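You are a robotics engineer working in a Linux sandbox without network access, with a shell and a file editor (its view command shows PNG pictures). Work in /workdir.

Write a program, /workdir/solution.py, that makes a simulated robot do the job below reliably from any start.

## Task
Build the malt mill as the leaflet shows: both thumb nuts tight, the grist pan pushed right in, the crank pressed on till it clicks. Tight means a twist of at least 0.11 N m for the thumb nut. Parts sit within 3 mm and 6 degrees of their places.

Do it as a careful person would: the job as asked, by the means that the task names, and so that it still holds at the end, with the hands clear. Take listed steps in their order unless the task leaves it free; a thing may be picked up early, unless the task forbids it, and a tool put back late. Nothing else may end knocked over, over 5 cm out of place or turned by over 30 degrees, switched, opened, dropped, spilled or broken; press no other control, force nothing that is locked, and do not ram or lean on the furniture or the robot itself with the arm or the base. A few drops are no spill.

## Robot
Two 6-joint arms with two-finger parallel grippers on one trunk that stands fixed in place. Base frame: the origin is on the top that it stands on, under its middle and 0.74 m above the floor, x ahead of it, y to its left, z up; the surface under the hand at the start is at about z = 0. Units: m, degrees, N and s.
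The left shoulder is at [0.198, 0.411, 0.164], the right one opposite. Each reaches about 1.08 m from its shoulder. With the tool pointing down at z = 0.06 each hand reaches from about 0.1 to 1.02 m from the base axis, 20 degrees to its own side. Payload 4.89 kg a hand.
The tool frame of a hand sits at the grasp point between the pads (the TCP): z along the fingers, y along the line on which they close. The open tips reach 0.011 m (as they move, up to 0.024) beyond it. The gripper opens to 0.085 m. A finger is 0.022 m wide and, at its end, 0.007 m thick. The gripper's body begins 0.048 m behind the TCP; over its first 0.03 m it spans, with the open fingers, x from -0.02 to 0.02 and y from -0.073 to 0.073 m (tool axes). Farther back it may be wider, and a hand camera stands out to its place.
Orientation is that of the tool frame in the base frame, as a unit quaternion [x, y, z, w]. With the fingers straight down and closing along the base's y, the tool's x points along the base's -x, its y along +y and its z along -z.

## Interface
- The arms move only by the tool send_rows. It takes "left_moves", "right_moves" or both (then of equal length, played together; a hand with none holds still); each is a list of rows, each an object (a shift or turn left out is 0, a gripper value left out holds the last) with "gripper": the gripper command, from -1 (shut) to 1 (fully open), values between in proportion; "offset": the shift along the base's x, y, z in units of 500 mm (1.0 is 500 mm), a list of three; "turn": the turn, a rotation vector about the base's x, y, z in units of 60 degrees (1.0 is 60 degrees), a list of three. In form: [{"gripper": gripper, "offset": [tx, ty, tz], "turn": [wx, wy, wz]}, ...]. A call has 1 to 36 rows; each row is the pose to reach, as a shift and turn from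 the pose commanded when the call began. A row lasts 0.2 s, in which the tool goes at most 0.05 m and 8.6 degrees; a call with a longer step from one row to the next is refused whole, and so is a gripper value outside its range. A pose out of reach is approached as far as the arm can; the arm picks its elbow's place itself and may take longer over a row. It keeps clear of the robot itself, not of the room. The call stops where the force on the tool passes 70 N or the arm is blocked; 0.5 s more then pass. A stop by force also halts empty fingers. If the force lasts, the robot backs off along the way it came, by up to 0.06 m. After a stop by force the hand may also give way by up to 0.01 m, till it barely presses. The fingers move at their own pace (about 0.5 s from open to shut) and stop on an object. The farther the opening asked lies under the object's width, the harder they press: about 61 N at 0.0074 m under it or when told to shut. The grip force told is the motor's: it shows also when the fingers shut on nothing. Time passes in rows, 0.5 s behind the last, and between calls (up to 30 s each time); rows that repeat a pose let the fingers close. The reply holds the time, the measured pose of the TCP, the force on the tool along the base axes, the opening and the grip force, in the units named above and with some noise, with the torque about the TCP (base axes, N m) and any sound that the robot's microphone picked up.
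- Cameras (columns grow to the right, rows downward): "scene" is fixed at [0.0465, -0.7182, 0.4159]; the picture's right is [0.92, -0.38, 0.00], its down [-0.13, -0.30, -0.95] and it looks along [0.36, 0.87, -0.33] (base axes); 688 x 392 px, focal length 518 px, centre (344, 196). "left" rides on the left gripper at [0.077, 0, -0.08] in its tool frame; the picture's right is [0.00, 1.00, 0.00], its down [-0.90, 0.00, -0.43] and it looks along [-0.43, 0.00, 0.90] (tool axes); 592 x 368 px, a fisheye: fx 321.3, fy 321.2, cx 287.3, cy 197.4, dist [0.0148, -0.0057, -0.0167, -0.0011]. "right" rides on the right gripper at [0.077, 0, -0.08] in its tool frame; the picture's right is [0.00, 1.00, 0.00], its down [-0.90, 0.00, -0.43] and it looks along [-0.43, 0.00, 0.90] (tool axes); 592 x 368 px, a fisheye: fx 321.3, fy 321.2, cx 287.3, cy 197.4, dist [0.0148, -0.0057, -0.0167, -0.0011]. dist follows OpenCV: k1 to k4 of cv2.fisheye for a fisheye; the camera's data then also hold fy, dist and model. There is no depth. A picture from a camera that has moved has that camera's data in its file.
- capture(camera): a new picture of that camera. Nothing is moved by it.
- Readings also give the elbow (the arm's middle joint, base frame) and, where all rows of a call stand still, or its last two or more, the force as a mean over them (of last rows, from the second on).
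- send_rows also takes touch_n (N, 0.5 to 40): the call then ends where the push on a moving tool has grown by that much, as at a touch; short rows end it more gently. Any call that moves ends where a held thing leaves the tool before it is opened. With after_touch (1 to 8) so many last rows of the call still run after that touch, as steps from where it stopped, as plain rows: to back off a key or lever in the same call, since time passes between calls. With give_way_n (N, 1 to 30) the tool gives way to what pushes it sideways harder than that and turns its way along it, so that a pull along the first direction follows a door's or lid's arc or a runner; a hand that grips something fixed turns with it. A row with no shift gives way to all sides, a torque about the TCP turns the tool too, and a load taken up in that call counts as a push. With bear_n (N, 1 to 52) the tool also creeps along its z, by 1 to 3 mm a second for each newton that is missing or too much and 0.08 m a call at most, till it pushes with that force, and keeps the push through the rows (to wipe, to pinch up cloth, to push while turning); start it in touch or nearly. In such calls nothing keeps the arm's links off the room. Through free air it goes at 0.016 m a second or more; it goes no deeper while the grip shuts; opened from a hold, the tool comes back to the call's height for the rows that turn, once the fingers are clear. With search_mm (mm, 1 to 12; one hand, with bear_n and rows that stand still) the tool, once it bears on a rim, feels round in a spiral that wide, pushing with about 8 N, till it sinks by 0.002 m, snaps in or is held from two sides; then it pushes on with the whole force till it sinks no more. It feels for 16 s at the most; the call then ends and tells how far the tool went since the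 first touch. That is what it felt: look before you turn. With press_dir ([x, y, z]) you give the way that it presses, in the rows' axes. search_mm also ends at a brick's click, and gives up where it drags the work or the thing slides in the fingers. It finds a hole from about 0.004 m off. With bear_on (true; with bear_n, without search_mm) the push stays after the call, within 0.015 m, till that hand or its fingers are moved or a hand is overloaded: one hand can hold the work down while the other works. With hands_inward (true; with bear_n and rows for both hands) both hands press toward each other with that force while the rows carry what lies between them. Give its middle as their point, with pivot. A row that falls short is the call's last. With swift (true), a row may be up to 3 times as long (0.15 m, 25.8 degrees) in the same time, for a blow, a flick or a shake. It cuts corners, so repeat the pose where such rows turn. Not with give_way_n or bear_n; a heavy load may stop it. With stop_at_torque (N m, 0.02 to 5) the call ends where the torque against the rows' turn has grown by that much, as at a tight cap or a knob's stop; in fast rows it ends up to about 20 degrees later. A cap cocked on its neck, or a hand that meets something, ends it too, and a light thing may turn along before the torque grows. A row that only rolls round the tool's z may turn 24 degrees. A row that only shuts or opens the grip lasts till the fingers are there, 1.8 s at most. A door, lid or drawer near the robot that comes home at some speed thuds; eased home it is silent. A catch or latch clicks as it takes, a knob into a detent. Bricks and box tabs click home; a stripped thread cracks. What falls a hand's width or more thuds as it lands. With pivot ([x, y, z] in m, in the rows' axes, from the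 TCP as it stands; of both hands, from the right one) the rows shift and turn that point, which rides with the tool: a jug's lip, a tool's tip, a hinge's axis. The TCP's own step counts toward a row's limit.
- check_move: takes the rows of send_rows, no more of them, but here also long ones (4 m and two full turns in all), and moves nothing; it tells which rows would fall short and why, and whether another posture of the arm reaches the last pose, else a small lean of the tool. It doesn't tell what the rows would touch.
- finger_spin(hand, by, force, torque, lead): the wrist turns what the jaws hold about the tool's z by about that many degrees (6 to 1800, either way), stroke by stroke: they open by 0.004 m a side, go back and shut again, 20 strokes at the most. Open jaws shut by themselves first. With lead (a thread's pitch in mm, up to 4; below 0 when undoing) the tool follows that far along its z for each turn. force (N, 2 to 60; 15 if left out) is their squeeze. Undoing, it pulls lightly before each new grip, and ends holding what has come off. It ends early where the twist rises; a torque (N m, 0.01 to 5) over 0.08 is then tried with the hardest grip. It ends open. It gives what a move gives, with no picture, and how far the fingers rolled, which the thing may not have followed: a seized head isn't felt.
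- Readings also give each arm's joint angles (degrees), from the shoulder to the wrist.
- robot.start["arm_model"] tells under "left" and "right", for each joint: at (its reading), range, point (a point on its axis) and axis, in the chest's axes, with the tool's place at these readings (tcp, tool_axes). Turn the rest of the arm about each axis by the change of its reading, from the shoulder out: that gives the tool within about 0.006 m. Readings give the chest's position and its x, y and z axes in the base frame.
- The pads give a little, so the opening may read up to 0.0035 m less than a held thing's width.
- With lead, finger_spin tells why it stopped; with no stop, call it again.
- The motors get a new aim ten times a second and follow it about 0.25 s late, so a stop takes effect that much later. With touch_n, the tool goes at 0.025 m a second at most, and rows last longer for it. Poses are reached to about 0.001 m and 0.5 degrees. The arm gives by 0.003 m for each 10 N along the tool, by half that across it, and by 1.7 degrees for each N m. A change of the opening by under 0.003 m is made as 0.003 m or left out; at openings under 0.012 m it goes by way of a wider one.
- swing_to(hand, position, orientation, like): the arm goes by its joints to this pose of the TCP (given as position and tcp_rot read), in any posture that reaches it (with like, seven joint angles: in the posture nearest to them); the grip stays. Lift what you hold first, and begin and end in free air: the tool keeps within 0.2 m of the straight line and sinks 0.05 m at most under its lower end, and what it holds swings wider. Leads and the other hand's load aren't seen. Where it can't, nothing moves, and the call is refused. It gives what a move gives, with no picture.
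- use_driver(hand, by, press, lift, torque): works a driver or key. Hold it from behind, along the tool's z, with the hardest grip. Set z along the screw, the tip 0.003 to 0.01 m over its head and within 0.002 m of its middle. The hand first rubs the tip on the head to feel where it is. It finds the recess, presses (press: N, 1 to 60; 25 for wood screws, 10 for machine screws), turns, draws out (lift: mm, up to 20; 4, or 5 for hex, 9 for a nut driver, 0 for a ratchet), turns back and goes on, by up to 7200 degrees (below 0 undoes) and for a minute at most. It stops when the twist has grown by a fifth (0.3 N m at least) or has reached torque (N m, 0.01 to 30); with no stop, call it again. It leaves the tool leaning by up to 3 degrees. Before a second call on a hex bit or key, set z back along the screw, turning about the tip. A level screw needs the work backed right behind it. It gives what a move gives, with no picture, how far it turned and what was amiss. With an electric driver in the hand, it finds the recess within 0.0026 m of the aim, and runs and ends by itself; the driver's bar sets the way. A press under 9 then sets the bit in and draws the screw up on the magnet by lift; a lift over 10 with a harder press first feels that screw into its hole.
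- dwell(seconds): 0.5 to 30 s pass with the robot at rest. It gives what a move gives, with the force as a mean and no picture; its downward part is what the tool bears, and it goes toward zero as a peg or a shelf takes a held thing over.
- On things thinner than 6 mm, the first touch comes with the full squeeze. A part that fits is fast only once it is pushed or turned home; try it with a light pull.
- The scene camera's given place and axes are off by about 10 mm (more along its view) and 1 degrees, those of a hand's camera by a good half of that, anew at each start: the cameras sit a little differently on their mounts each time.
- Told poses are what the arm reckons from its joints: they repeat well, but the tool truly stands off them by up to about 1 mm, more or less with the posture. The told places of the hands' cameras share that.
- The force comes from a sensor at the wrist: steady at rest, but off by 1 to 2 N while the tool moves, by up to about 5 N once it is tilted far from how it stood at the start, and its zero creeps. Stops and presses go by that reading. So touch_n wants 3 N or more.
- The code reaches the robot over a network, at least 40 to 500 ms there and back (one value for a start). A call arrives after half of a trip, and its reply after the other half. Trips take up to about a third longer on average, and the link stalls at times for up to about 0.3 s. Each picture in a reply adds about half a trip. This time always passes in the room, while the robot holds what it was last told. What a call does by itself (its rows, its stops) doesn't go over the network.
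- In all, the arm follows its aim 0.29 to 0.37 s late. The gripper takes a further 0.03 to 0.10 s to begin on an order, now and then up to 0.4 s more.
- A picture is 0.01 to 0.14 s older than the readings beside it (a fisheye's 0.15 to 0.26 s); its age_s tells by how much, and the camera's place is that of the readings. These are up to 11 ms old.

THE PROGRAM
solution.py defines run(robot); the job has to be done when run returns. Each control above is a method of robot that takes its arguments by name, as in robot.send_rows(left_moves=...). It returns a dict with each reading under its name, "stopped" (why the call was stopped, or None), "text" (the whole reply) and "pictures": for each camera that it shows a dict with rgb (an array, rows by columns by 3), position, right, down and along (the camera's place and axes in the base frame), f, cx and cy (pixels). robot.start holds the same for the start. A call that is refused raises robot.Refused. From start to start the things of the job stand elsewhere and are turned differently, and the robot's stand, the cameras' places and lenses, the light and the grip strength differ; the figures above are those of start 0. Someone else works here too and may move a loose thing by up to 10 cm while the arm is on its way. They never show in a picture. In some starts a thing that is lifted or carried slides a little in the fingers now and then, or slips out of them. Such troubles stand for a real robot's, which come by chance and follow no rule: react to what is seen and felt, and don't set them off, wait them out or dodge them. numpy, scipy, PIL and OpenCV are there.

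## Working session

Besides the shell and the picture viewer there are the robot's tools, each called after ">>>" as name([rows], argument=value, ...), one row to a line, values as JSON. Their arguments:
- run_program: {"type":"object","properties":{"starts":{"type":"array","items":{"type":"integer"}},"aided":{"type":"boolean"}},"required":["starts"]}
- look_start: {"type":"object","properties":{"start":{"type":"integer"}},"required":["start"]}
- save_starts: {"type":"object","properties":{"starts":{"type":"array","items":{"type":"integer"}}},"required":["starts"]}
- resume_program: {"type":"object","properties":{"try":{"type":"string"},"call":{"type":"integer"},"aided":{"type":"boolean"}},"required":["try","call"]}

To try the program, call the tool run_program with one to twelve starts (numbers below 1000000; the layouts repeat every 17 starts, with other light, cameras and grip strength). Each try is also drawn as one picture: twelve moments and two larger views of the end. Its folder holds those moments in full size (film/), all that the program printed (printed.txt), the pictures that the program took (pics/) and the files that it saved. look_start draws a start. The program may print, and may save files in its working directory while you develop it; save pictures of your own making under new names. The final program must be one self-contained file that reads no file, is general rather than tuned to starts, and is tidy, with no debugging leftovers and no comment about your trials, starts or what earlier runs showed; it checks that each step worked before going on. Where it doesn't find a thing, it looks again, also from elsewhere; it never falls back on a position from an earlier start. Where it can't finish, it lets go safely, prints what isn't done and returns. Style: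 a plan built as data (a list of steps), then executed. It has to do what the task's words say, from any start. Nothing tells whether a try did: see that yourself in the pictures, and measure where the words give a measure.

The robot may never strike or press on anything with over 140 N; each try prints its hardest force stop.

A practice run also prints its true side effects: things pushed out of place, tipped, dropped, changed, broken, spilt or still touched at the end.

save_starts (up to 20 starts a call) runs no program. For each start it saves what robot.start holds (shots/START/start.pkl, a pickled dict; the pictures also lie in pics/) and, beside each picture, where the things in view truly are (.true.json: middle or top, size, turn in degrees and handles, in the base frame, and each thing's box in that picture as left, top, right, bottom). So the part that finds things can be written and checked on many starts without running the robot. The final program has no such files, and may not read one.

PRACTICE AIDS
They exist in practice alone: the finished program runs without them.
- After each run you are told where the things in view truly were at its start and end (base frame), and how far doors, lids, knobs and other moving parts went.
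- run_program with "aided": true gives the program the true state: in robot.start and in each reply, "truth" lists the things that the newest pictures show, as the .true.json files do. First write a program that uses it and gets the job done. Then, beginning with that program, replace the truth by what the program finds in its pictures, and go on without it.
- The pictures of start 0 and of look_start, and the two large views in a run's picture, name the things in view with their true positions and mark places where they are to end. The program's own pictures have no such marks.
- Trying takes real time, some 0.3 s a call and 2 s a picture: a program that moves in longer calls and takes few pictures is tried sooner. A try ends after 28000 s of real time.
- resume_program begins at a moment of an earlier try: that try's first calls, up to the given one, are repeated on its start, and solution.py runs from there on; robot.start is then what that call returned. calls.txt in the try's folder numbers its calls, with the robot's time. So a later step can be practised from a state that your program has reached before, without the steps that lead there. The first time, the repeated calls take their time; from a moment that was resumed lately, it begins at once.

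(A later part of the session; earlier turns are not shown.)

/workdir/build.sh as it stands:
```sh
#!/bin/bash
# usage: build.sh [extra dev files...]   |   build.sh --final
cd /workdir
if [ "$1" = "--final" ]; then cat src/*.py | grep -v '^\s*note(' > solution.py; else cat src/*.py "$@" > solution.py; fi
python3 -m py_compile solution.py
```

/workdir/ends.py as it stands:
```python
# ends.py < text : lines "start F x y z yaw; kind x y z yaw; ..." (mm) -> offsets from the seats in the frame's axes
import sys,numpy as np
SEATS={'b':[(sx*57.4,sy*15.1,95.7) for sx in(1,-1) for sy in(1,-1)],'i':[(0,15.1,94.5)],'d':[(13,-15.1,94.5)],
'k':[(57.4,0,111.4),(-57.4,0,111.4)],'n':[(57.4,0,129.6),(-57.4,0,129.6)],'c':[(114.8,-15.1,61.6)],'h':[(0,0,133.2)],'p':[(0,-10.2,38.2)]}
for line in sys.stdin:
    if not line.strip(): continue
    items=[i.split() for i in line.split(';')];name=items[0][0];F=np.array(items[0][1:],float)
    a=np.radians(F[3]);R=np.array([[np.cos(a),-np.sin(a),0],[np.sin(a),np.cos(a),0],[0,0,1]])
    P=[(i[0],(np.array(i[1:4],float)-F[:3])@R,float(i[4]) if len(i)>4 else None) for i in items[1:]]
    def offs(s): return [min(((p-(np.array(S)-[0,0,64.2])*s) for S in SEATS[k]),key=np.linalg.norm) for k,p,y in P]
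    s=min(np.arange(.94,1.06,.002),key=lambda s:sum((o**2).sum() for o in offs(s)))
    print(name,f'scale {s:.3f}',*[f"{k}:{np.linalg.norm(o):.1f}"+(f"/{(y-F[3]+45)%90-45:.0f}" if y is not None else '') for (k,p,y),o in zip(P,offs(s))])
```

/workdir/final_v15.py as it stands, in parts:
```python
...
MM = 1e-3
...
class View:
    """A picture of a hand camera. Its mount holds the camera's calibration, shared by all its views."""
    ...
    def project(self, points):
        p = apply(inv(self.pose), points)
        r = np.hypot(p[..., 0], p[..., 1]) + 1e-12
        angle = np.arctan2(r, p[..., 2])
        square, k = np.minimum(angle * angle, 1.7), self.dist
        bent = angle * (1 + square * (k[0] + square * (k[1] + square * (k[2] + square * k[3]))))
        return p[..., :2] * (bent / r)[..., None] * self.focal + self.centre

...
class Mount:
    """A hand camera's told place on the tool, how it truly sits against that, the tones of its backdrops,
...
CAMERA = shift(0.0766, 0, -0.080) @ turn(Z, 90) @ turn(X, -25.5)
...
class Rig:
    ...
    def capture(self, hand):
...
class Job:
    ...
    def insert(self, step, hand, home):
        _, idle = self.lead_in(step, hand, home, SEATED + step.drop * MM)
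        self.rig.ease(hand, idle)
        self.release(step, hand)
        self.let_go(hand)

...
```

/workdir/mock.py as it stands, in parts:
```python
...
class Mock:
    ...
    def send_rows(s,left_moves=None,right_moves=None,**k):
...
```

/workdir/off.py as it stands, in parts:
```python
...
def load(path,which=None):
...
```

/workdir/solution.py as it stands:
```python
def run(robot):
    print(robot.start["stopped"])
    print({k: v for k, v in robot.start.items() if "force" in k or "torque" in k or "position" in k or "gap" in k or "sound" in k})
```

```bash
cd /workdir && cp final_v15.py solution.py; cat > /tmp/probe.py <<'EOF'
import numpy as np
def run(robot):
    def show(tag, r):
        print(tag, np.round(np.array(r["left_position"]) * 1e3, 1), r["left_contact_force"], r["left_ft_torque"], r["left_finger_gap"], np.round(r["left_tcp_rot"], 3), r["stopped"])
    show("start", robot.start)
    for k in range(6):
        show(f"up{2*k+2}", robot.send_rows(left_moves=[{"offset": [0, 0, 0.004]}] * 3))
        r = robot.capture(camera="scene")
        print([(np.round(np.array(t["centre"]) * 1e3, 1), t["yaw"]) for t in r["truth"] if t["name"] == "mill frame"])
    show("move", robot.send_rows(left_moves=[{"offset": [0.01 * k, 0, 0]} for k in range(1, 6)], touch_n=15))
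    r = robot.capture(camera="scene")
    print([(np.round(np.array(t["centre"]) * 1e3, 1), t["yaw"]) for t in r["truth"] if t["name"] == "mill frame"])
    for k in range(6):
        show(f"down{2*k+2}", robot.send_rows(left_moves=[{"offset": [0, 0, -0.004]}] * 3))
EOF
cp /tmp/probe.py solution.py
```

```text
(no output)
```

>>> resume_program(try="050_start136", call=122, aided=true)

```text
start 136: the program ran to its end; ended at 387 s after 20 calls; force stops 0; side effects: mm frame is still touched; picture: runs/053_start136/film.png
truly, at the start (base frame, m): mill frame middle [0.294, 0.238, 0.064], turned -12.0 degrees; bronze bearing middle [0.131, 0.58, 0.016], turned -20.0 degrees; bronze bearing middle [0.224, 0.389, 0.016], turned -75.0 degrees; bronze bearing middle [0.17, 0.231, 0.016], turned -157.0 degrees; bronze bearing middle [0.272, 0.551, 0.016], turned -73.0 degrees; drive roller middle [0.416, -0.058, 0.02], turned 5.0 degrees; idle roller middle [0.483, -0.039, 0.02], turned -175.0 degrees; keeper bar middle [0.201, 0.601, 0.01], turned 77.0 degrees; keeper bar middle [0.365, 0.549, 0.01], turned -6.0 degrees; malt hopper middle [0.548, 0.293, 0.051], turned -86.0 degrees; grist pan middle [0.487, 0.56, 0.02], turned -107.0 degrees; thumb nut middle [0.326, 0.03, 0.008], turned 127.0 degrees; thumb nut middle [0.209, 0.02, 0.008], turned 148.0 degrees; mill crank middle [0.309, -0.173, 0.011], turned 21.0 degrees; roller cradle middle [0.449, -0.042, 0.005], turned -85.0 degrees; leaflet middle [0.652, -0.106, 0.125], turned -93.0 degrees
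truly, at the end (base frame, m): mill frame middle [0.291, 0.234, 0.064], turned -12.0 degrees; bronze bearing middle [0.224, 0.389, 0.016], turned -75.0 degrees; bronze bearing middle [0.17, 0.231, 0.016], turned -157.0 degrees; bronze bearing middle [0.272, 0.551, 0.016], turned -73.0 degrees; drive roller middle [0.416, -0.058, 0.02], turned 5.0 degrees; idle roller middle [0.483, -0.039, 0.02], turned -175.0 degrees; keeper bar middle [0.365, 0.549, 0.01], turned -6.0 degrees; malt hopper middle [0.548, 0.293, 0.051], turned -86.0 degrees; grist pan middle [0.487, 0.56, 0.02], turned -107.0 degrees; thumb nut middle [0.326, 0.03, 0.008], turned 127.0 degrees; thumb nut middle [0.209, 0.02, 0.008], turned 148.0 degrees; mill crank middle [0.309, -0.173, 0.011], turned 21.0 degrees; roller cradle middle [0.449, -0.042, 0.005], turned -85.0 degrees
start [285.1 202.9  96.5] [-1.2, 1.4, 1.7] [-0.2, -0.06, 0.33] 0.0123 [ 0.106  0.994 -0.001  0.001] None
up2 [285.  202.9  96.5] [1.7, 0.4, -6.6] [-0.47, 0.14, -0.38] 0.0123 [ 0.106  0.994 -0.001  0.002] None
[(array([294., 238.,  64.]), -12.0)]
up4 [283.6 203.   96.3] [-1.8, -3.1, -18.2] [0.01, -1.39, -0.14] 0.0123 [ 0.111  0.994 -0.002  0.001] None
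[(array([293., 238.,  64.]), -13.0)]
up6 [283.5 201.7  97.2] [-8.9, -7.5, -10.6] [0.28, -0.95, 0.08] 0.0123 [ 0.108  0.994 -0.004  0.003] None
[(array([292., 237.,  64.]), -12.0)]
up8 [283.5 201.4  98.5] [0.7, -10.4, -18.6] [-0.08, 0.74, 0.05] 0.0123 [ 0.107  0.994 -0.007  0.001] None
[(array([292., 236.,  65.]), -12.0)]
up10 [283.2 201.6 100.1] [0.5, -11.8, -19.1] [-0.02, 0.96, 0.14] 0.0123 [ 0.107  0.994 -0.011 -0.001] None
[(array([292., 236.,  66.]), -12.0)]
up12 [283.3 201.8 100.9] [-4.3, -6.7, -21.6] [-0.67, -0.25, -0.12] 0.0123 [ 0.106  0.994 -0.012 -0.002] None
[(array([292., 236.,  66.]), -12.0)]
move [283.3 198.9  98.4] [-9.8, -13.4, -3.4] [0.4, -1.11, -0.05] 0.0123 [ 0.106  0.994 -0.009 -0.003] stopped in row 2 (left hand): the force on the tool changed by as much as was asked; the commanded pose now lies on the row's line, as far along as the tool got
[(array([291., 233.,  65.]), -12.0)]
down2 [282.4 197.5  97.7] [2.8, -14.9, -6.4] [0.53, 0.81, -0.06] 0.0129 [ 0.105  0.994 -0.012 -0.003] None
down4 [282.3 198.3  97.6] [2.9, -15.0, -11.9] [-0.03, -0.73, -0.32] 0.0129 [ 0.106  0.994 -0.008  0.004] None
down6 [282.3 199.   97.5] [-7.2, -12.3, 7.1] [0.66, 0.74, -0.11] 0.0129 [ 0.107  0.994 -0.008 -0.001] None
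down8 [282.4 199.   97.4] [-8.1, -13.0, 12.7] [0.71, 0.72, -0.1] 0.0129 [ 0.107  0.994 -0.008 -0.002] None
down10 [282.4 199.   97.4] [-13.5, -11.0, 12.9] [0.09, -1.54, -0.11] 0.0129 [ 0.107  0.994 -0.008 -0.002] None
down12 [282.4 199.   97.4] [-15.1, -10.5, 18.8] [0.11, -1.5, -0.08] 0.0129 [ 0.107  0.994 -0.009 -0.001] None
```

```bash
cd /workdir && grep -n "def gripper_row" -A5 src/*.py; cat > solution.py <<'EOF'
import numpy as np
def run(robot):
    def g(gap): return {"gripper": max(-1, gap / 0.0852 * 2 - 1)}
    for gap in (0.009, 0.0, 0.007, 0.0105, 0.0):
        robot.send_rows(left_moves=[g(0.02)])
        r = robot.send_rows(left_moves=[g(gap)])
        print("gap", gap, r["left_finger_gap"], r["left_gripper_force"])
        r = robot.send_rows(left_moves=[{"offset": [0, 0, 0.006]}])
        for sx, sy in ((1, 0), (-1, 0), (0, -1), (0, 1)):
            p = np.array(r["left_position"])
            r = robot.send_rows(left_moves=[{"offset": [0.01 * k * sx, 0.01 * k * sy, 0]} for k in range(1, 5)], touch_n=25)
            print("  ", np.round((np.array(r["left_position"]) - p) * 1e3), r["left_contact_force"], r["left_ft_torque"], bool(r["stopped"]))
        robot.send_rows(left_moves=[g(0.02)])
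        robot.send_rows(left_moves=[{"offset": [0, 0, (0.0965 - r["left_position"][2] - (0 if r["stopped"] else 0.003)) * 2]}])
EOF
```

```text
src/g_rig.py:88:def gripper_row(gap):
src/g_rig.py-89-    return {} if gap is None else {"gripper": float(np.clip(2 * gap / OPEN - 1, -1, 1))}
src/g_rig.py-90-
src/g_rig.py-91-
src/g_rig.py-92-class Rig:
src/g_rig.py-93-    """The robot, and ways between its postures that touch nothing on the bench."""
```

>>> resume_program(try="050_start136", call=122, aided=true)

```text
start 136: the program ran to its end; ended at 431 s after 45 calls; force stops 0; side effects: none; picture: runs/054_start136/film.png
truly, at the start (base frame, m): mill frame middle [0.294, 0.238, 0.064], turned -12.0 degrees; bronze bearing middle [0.131, 0.58, 0.016], turned -20.0 degrees; bronze bearing middle [0.224, 0.389, 0.016], turned -75.0 degrees; bronze bearing middle [0.17, 0.231, 0.016], turned -157.0 degrees; bronze bearing middle [0.272, 0.551, 0.016], turned -73.0 degrees; drive roller middle [0.416, -0.058, 0.02], turned 5.0 degrees; idle roller middle [0.483, -0.039, 0.02], turned -175.0 degrees; keeper bar middle [0.201, 0.601, 0.01], turned 77.0 degrees; keeper bar middle [0.365, 0.549, 0.01], turned -6.0 degrees; malt hopper middle [0.548, 0.293, 0.051], turned -86.0 degrees; grist pan middle [0.487, 0.56, 0.02], turned -107.0 degrees; thumb nut middle [0.326, 0.03, 0.008], turned 127.0 degrees; thumb nut middle [0.209, 0.02, 0.008], turned 148.0 degrees; mill crank middle [0.309, -0.173, 0.011], turned 21.0 degrees; roller cradle middle [0.449, -0.042, 0.005], turned -85.0 degrees; leaflet middle [0.652, -0.106, 0.125], turned -93.0 degrees
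truly, at the end (base frame, m): mill frame middle [0.221, 0.224, 0.064], turned -20.0 degrees; bronze bearing middle [0.224, 0.389, 0.016], turned -75.0 degrees; bronze bearing middle [0.137, 0.243, 0.016], turned 161.0 degrees; bronze bearing middle [0.272, 0.551, 0.016], turned -73.0 degrees; drive roller middle [0.416, -0.058, 0.02], turned 5.0 degrees; idle roller middle [0.483, -0.039, 0.02], turned -175.0 degrees; keeper bar middle [0.365, 0.549, 0.01], turned -6.0 degrees; malt hopper middle [0.548, 0.293, 0.051], turned -86.0 degrees; grist pan middle [0.487, 0.56, 0.02], turned -107.0 degrees; thumb nut middle [0.326, 0.03, 0.008], turned 127.0 degrees; thumb nut middle [0.209, 0.02, 0.008], turned 148.0 degrees; mill crank middle [0.309, -0.173, 0.011], turned 21.0 degrees; roller cradle middle [0.449, -0.042, 0.005], turned -85.0 degrees
gap 0.009 0.0123 42.1
   [ 3. -2.  0.] [9.2, -10.5, -1.1] [0.18, 0.68, 0.53] True
   [-19.  -1.   0.] [14.2, -14.1, -5.8] [0.44, -0.03, -1.13] False
   [-4. -7. -0.] [-6.1, -18.1, -0.5] [0.07, 0.09, 0.33] True
   [1. 9. 0.] [0.4, 4.0, -6.7] [0.64, 0.04, 0.32] True
gap 0.0 0.0123 84.6
   [ 2. -5.  0.] [-9.4, -13.3, 8.6] [0.91, 0.84, -0.18] True
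   [-11.  -1.   0.] [9.1, -9.4, 0.1] [1.05, 0.61, -0.57] True
   [ 0. -0. -0.] [-9.5, 1.8, 6.8] [-0.24, 0.26, 0.05] True
   [ 2.  1. -0.] [-0.5, 4.2, 0.5] [-0.34, 0.68, -0.41] True
gap 0.007 0.0123 63.6
   [ 1. -2. -0.] [4.5, -9.7, -2.0] [0.54, 0.69, 0.53] True
   [-15.  -1.   2.] [18.8, -14.1, -5.2] [0.53, -0.35, -1.44] False
   [-5. -5. -2.] [-14.0, -12.3, 1.8] [-0.11, -0.57, 1.02] True
   [-1.  6. -0.] [0.2, -0.9, -3.6] [0.94, -0.42, 0.48] True
gap 0.0105 0.0129 28.5
   [ 5. -4. -0.] [8.9, -12.7, -0.4] [0.27, -0.13, 0.48] True
   [-19.  -2.  -0.] [16.9, -17.6, -1.3] [0.33, -0.42, -1.07] False
   [-5. -6. -1.] [-5.3, -15.0, -0.5] [0.27, 0.58, -0.3] True
   [ 0. 10.  0.] [-0.1, 5.0, -7.2] [0.64, -0.06, -0.18] True
gap 0.0 0.0129 84.6
   [ 2. -3. -0.] [6.8, -11.6, 0.1] [0.84, 0.73, 0.2] True
   [-14.  -1.   1.] [22.8, -10.8, -0.3] [0.73, -0.33, -1.27] False
   [-4. -4. -1.] [-8.5, -9.2, 3.0] [0.07, 0.67, 0.38] True
   [-1.  5.  0.] [-6.3, 1.7, 0.3] [-0.27, -1.37, -0.37] True
```

```bash
cd /workdir && ./build.sh --final && cmp solution.py final_v15.py && cmp solution.py runs/050_start136/solution.py && echo same
```

```text
same
```

>>> run_program(starts=[137,138,139])

```text
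start 137: the program ran to its end; ended at 1726 s after 521 calls; force stops 0; side effects: none; picture: runs/055_start137/film.png
truly, at the start (base frame, m): mill frame middle [0.351, -0.082, 0.062], turned -124.0 degrees; bronze bearing middle [0.251, 0.062, 0.014], turned 6.0 degrees; bronze bearing middle [0.205, -0.12, 0.014], turned 7.0 degrees; bronze bearing middle [0.287, 0.182, 0.014], turned 146.0 degrees; bronze bearing middle [0.134, -0.093, 0.014], turned -135.0 degrees; drive roller middle [0.303, -0.311, 0.018], turned 0.0 degrees; idle roller middle [0.372, -0.299, 0.018], turned 180.0 degrees; keeper bar middle [0.494, 0.249, 0.007], turned -153.0 degrees; keeper bar middle [0.047, 0.263, 0.007], turned 20.0 degrees; malt hopper middle [0.476, 0.096, 0.049], turned -85.0 degrees; grist pan middle [0.25, 0.313, 0.018], turned -40.0 degrees; thumb nut middle [0.126, -0.236, 0.005], turned -159.0 degrees; thumb nut middle [0.039, -0.174, 0.005], turned -99.0 degrees; mill crank middle [0.287, -0.454, 0.008], turned -10.0 degrees; leaflet middle [0.587, -0.427, 0.14], turned -90.0 degrees; roller cradle middle [0.338, -0.299, 0.003], turned -90.0 degrees
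truly, at the end (base frame, m): mill frame middle [0.352, -0.078, 0.062], turned -124.0 degrees; bronze bearing middle [0.307, -0.118, 0.094], turned 56.0 degrees; bronze bearing middle [0.373, -0.021, 0.094], turned 56.0 degrees; drive roller middle [0.333, -0.079, 0.094], turned 146.0 degrees; idle roller middle [0.365, -0.087, 0.094], turned -34.0 degrees; keeper bar middle [0.385, -0.029, 0.111], turned -126.0 degrees; keeper bar middle [0.319, -0.127, 0.111], turned -124.0 degrees; malt hopper middle [0.353, -0.077, 0.133], turned -124.0 degrees; grist pan middle [0.344, -0.072, 0.036], turned -124.0 degrees; thumb nut middle [0.385, -0.029, 0.13], turned -34.0 degrees; thumb nut middle [0.32, -0.126, 0.13], turned -10.0 degrees; mill crank middle [0.274, -0.166, 0.06], turned -16.0 degrees; leaflet middle [0.587, -0.427, 0.14], turned -90.0 degrees
right thumb nut: the thumb nut seems to have been moved
right thumb nut: the thumb nut isn't where it was seen
The malt mill is built.

start 138: the program ran to its end; ended at 1565 s after 549 calls; force stops 0; side effects: none; picture: runs/055_start138/film.png
truly, at the start (base frame, m): mill frame middle [0.49, 0.113, 0.064], turned 178.0 degrees; bronze bearing middle [0.103, 0.113, 0.016], turned -10.0 degrees; bronze bearing middle [0.191, -0.005, 0.016], turned 129.0 degrees; bronze bearing middle [0.246, 0.21, 0.016], turned -149.0 degrees; bronze bearing middle [0.278, -0.058, 0.016], turned 81.0 degrees; drive roller middle [0.396, -0.139, 0.02], turned 22.0 degrees; idle roller middle [0.453, -0.103, 0.02], turned 22.0 degrees; keeper bar middle [0.25, 0.53, 0.01], turned 103.0 degrees; keeper bar middle [0.317, 0.299, 0.01], turned -135.0 degrees; malt hopper middle [0.331, 0.117,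 0.051], turned 10.0 degrees; grist pan middle [0.529, 0.345, 0.02], turned 158.0 degrees; thumb nut middle [0.199, -0.101, 0.008], turned 60.0 degrees; thumb nut middle [0.276, -0.203, 0.008], turned 79.0 degrees; mill crank middle [0.135, -0.196, 0.01], turned 33.0 degrees; leaflet middle [0.632, -0.24, 0.143], turned -90.0 degrees; roller cradle middle [0.423, -0.115, 0.005], turned -69.0 degrees
truly, at the end (base frame, m): mill frame middle [0.488, 0.111, 0.064], turned 179.0 degrees; bronze bearing middle [0.546, 0.125, 0.095], turned -1.0 degrees; bronze bearing middle [0.431, 0.127, 0.095], turned 179.0 degrees; drive roller middle [0.476, 0.126, 0.095], turned 89.0 degrees; idle roller middle [0.488, 0.095, 0.095], turned -91.0 degrees; keeper bar middle [0.431, 0.112, 0.111], turned 0.0 degrees; keeper bar middle [0.546, 0.11, 0.111], turned -1.0 degrees; malt hopper middle [0.488, 0.111, 0.133], turned -1.0 degrees; grist pan middle [0.489, 0.121, 0.038], turned 179.0 degrees; thumb nut middle [0.431, 0.112, 0.13], turned 46.0 degrees; thumb nut middle [0.546, 0.11, 0.13], turned 67.0 degrees; mill crank middle [0.373, 0.128, 0.062], turned 86.0 degrees
drive roller: the keeper bar seems to have been moved
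crank: a part slipped out of the fingers
The malt mill is built.

start 139: the program ran to its end; ended at 1707 s after 541 calls; force stops 0; side effects: none; picture: runs/055_start139/film.png
truly, at the start (base frame, m): mill frame middle [0.175, -0.01, 0.063], turned -81.0 degrees; bronze bearing middle [0.407, 0.102, 0.014], turned 31.0 degrees; bronze bearing middle [0.088, 0.186, 0.014], turned 67.0 degrees; bronze bearing middle [0.276, 0.126, 0.014], turned 4.0 degrees; bronze bearing middle [0.315, 0.378, 0.014], turned -136.0 degrees; drive roller middle [0.366, -0.1, 0.018], turned 0.0 degrees; idle roller middle [0.437, -0.087, 0.018], turned 180.0 degrees; keeper bar middle [0.45, 0.045, 0.007], turned 22.0 degrees; keeper bar middle [0.299, 0.266, 0.007], turned 150.0 degrees; malt hopper middle [0.428, 0.241, 0.049], turned 152.0 degrees; grist pan middle [0.405, 0.446, 0.018], turned 18.0 degrees; thumb nut middle [0.117, -0.177, 0.005], turned -147.0 degrees; thumb nut middle [0.227, -0.175, 0.005], turned 84.0 degrees; mill crank middle [0.262, -0.306, 0.008], turned 40.0 degrees; leaflet middle [0.62, -0.323, 0.126], turned -92.0 degrees; roller cradle middle [0.402, -0.087, 0.002], turned -90.0 degrees
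truly, at the end (base frame, m): mill frame middle [0.2, -0.06, 0.063], turned -68.0 degrees; bronze bearing middle [0.208, -0.121, 0.095], turned -68.0 degrees; bronze bearing middle [0.163, -0.011, 0.095], turned 112.0 degrees; drive roller middle [0.19, -0.078, 0.095], turned -158.0 degrees; idle roller middle [0.215, -0.054, 0.095], turned 22.0 degrees; keeper bar middle [0.177, -0.005, 0.112], turned -68.0 degrees; keeper bar middle [0.222, -0.115, 0.112], turned 112.0 degrees; malt hopper middle [0.2, -0.061, 0.135], turned 112.0 degrees; grist pan middle [0.19, -0.064, 0.036], turned -68.0 degrees; thumb nut middle [0.177, -0.005, 0.131], turned -171.0 degrees; thumb nut middle [0.222, -0.115, 0.131], turned -94.0 degrees; mill crank middle [0.23, -0.176, 0.061], turned -175.0 degrees
The malt mill is built.
```

```bash
cd /workdir; python3 ends.py <<'EOF'
137 352 -78 62 -124; b 307 -118 94 56; b 373 -21 94 56; d 333 -79 94 146; i 365 -87 94 -34; k 385 -29 111 -126; k 319 -127 111 -124; h 353 -77 133 -124; p 344 -72 36 -124; n 385 -29 130; n 320 -126 130; c 274 -166 60
138 488 111 64 179; b 546 125 95 -1; b 431 127 95 179; d 476 126 95 89; i 488 95 95 -91; k 431 112 111 0; k 546 110 111 -1; h 488 111 133 -1; p 489 121 38 179; n 431 112 130; n 546 110 130; c 373 128 62
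139 200 -60 63 -68; b 208 -121 95 -68; b 163 -11 95 112; d 190 -78 95 -158; i 215 -54 95 22; k 177 -5 112 -68; k 222 -115 112 112; h 200 -61 135 112; p 190 -64 36 -68; n 177 -5 131; n 222 -115 131; c 230 -176 61
EOF
cat runs/049_*/printed.txt runs/050_*/printed.txt runs/055_*/printed.txt | sed 's/^[^:]*: //' | sort | uniq -c | sort -rn; cmp solution.py final_v15.py && echo final-in-place; python3 - <<'EOF'
import sys; sys.path.insert(0,'/workdir')
from off import *
F={130:(345,149,54),131:(412,-31,58),132:(290,12,56),133:(354,151,61),134:(351,34,58),135:(338,-181,65),136:(296,211,64),137:(352,-78,62),138:(488,111,64),139:(200,-60,63)}
T=[]
for s,m in F.items():
    m=np.array(m)*MM+[0,0,.03]
    files=sorted(glob.glob(f'/workdir/runs/05[05]_start{s}/pics/*t.json'),key=lambda f:int(f.split('/')[-1].split('_')[0]))
    for f in files[-2:]:
        p=json.load(open(f));im=cv2.imread(f[:-4]+'png');p['rgb']=im
        u,v=View(p,Mount(CAMERA.copy())).project(m[None])[0]
        c=cv2.getRectSubPix(im,(340,300),(float(u),float(np.clip(v,150,218))));c=(255*(c/255)**.7).astype(np.uint8)
        cv2.putText(c,str(s),(4,18),0,.6,(0,255,255),2);T.append(c)
cv2.imwrite('/workdir/v/end050.png',np.vstack([np.hstack(T[i:i+4]) for i in range(0,20,4)]))
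EOF
```

```text
137 scale 1.026 b:0.9/0 b:1.1/0 d:2.1/0 i:1.0/0 k:0.6/-2 k:0.6/0 h:1.4/0 p:1.0/0 n:0.9 n:1.5 c:1.4
138 scale 1.002 b:0.6/0 b:0.6/0 d:1.1/0 i:1.1/0 k:0.6/1 k:0.6/0 h:0.1/0 p:0.9/0 n:0.7 n:0.7 c:0.7
139 scale 1.036 b:0.7/0 b:0.7/0 d:0.9/0 i:0.8/0 k:0.7/0 k:0.3/0 h:1.1/0 p:0.2/0 n:0.8 n:0.4 c:0.7
     20 The malt mill is built.
     15 a part slipped out of the fingers
      5 the thumb nut isn't where it was seen
      4 the keeper bar seems to have been moved
      3 the thumb nut seems to have been moved
      3 the pan seems to have been moved
      2 the right arm met something
      2 the right arm fell short
      2 the keeper bar isn't where it was seen
      2 the hopper seems to have been moved
      2 the frame seems to have been moved
      2 the fingers didn't close on the thumb nut as they should
      2 it doesn't go in
      1 the mill frame wasn't found again
      1 the left arm met something
      1 the left arm fell short
      1 the idle roller sits off its place
final-in-place
```

View /workdir/v/end050.png

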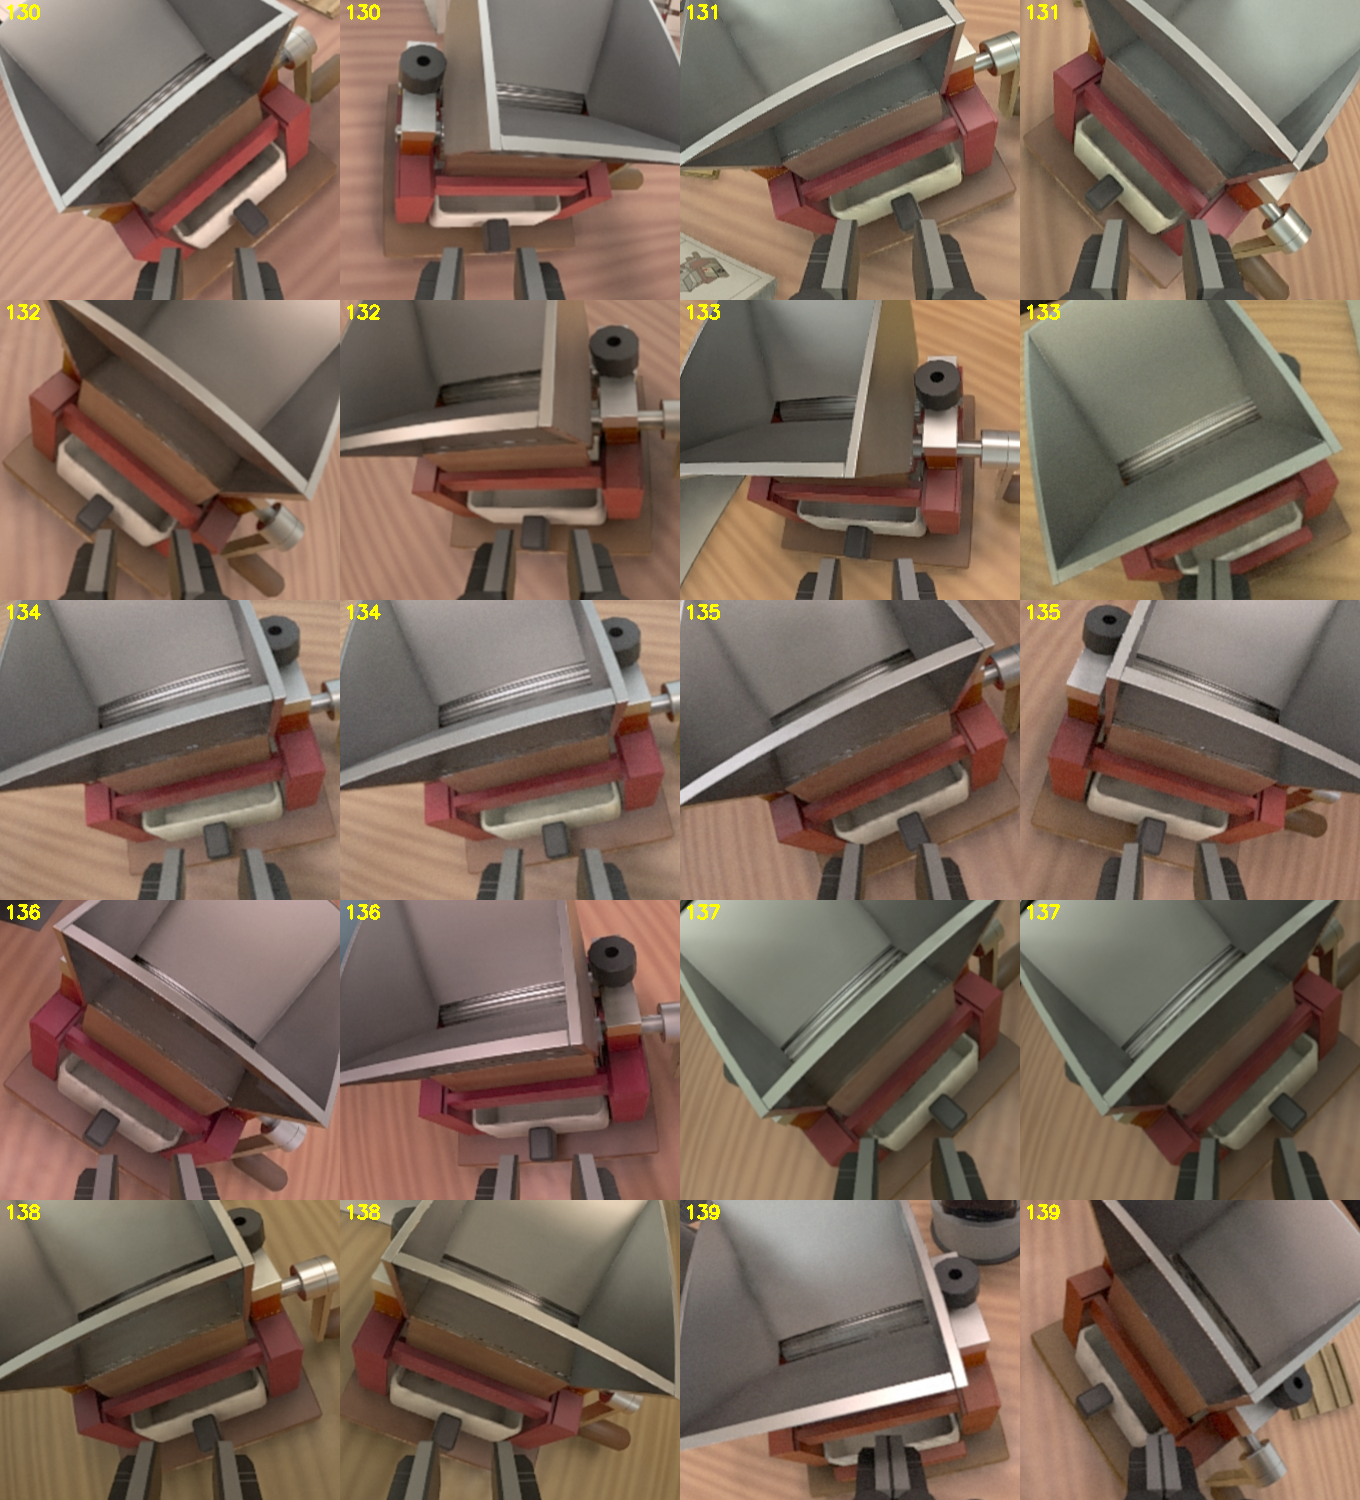

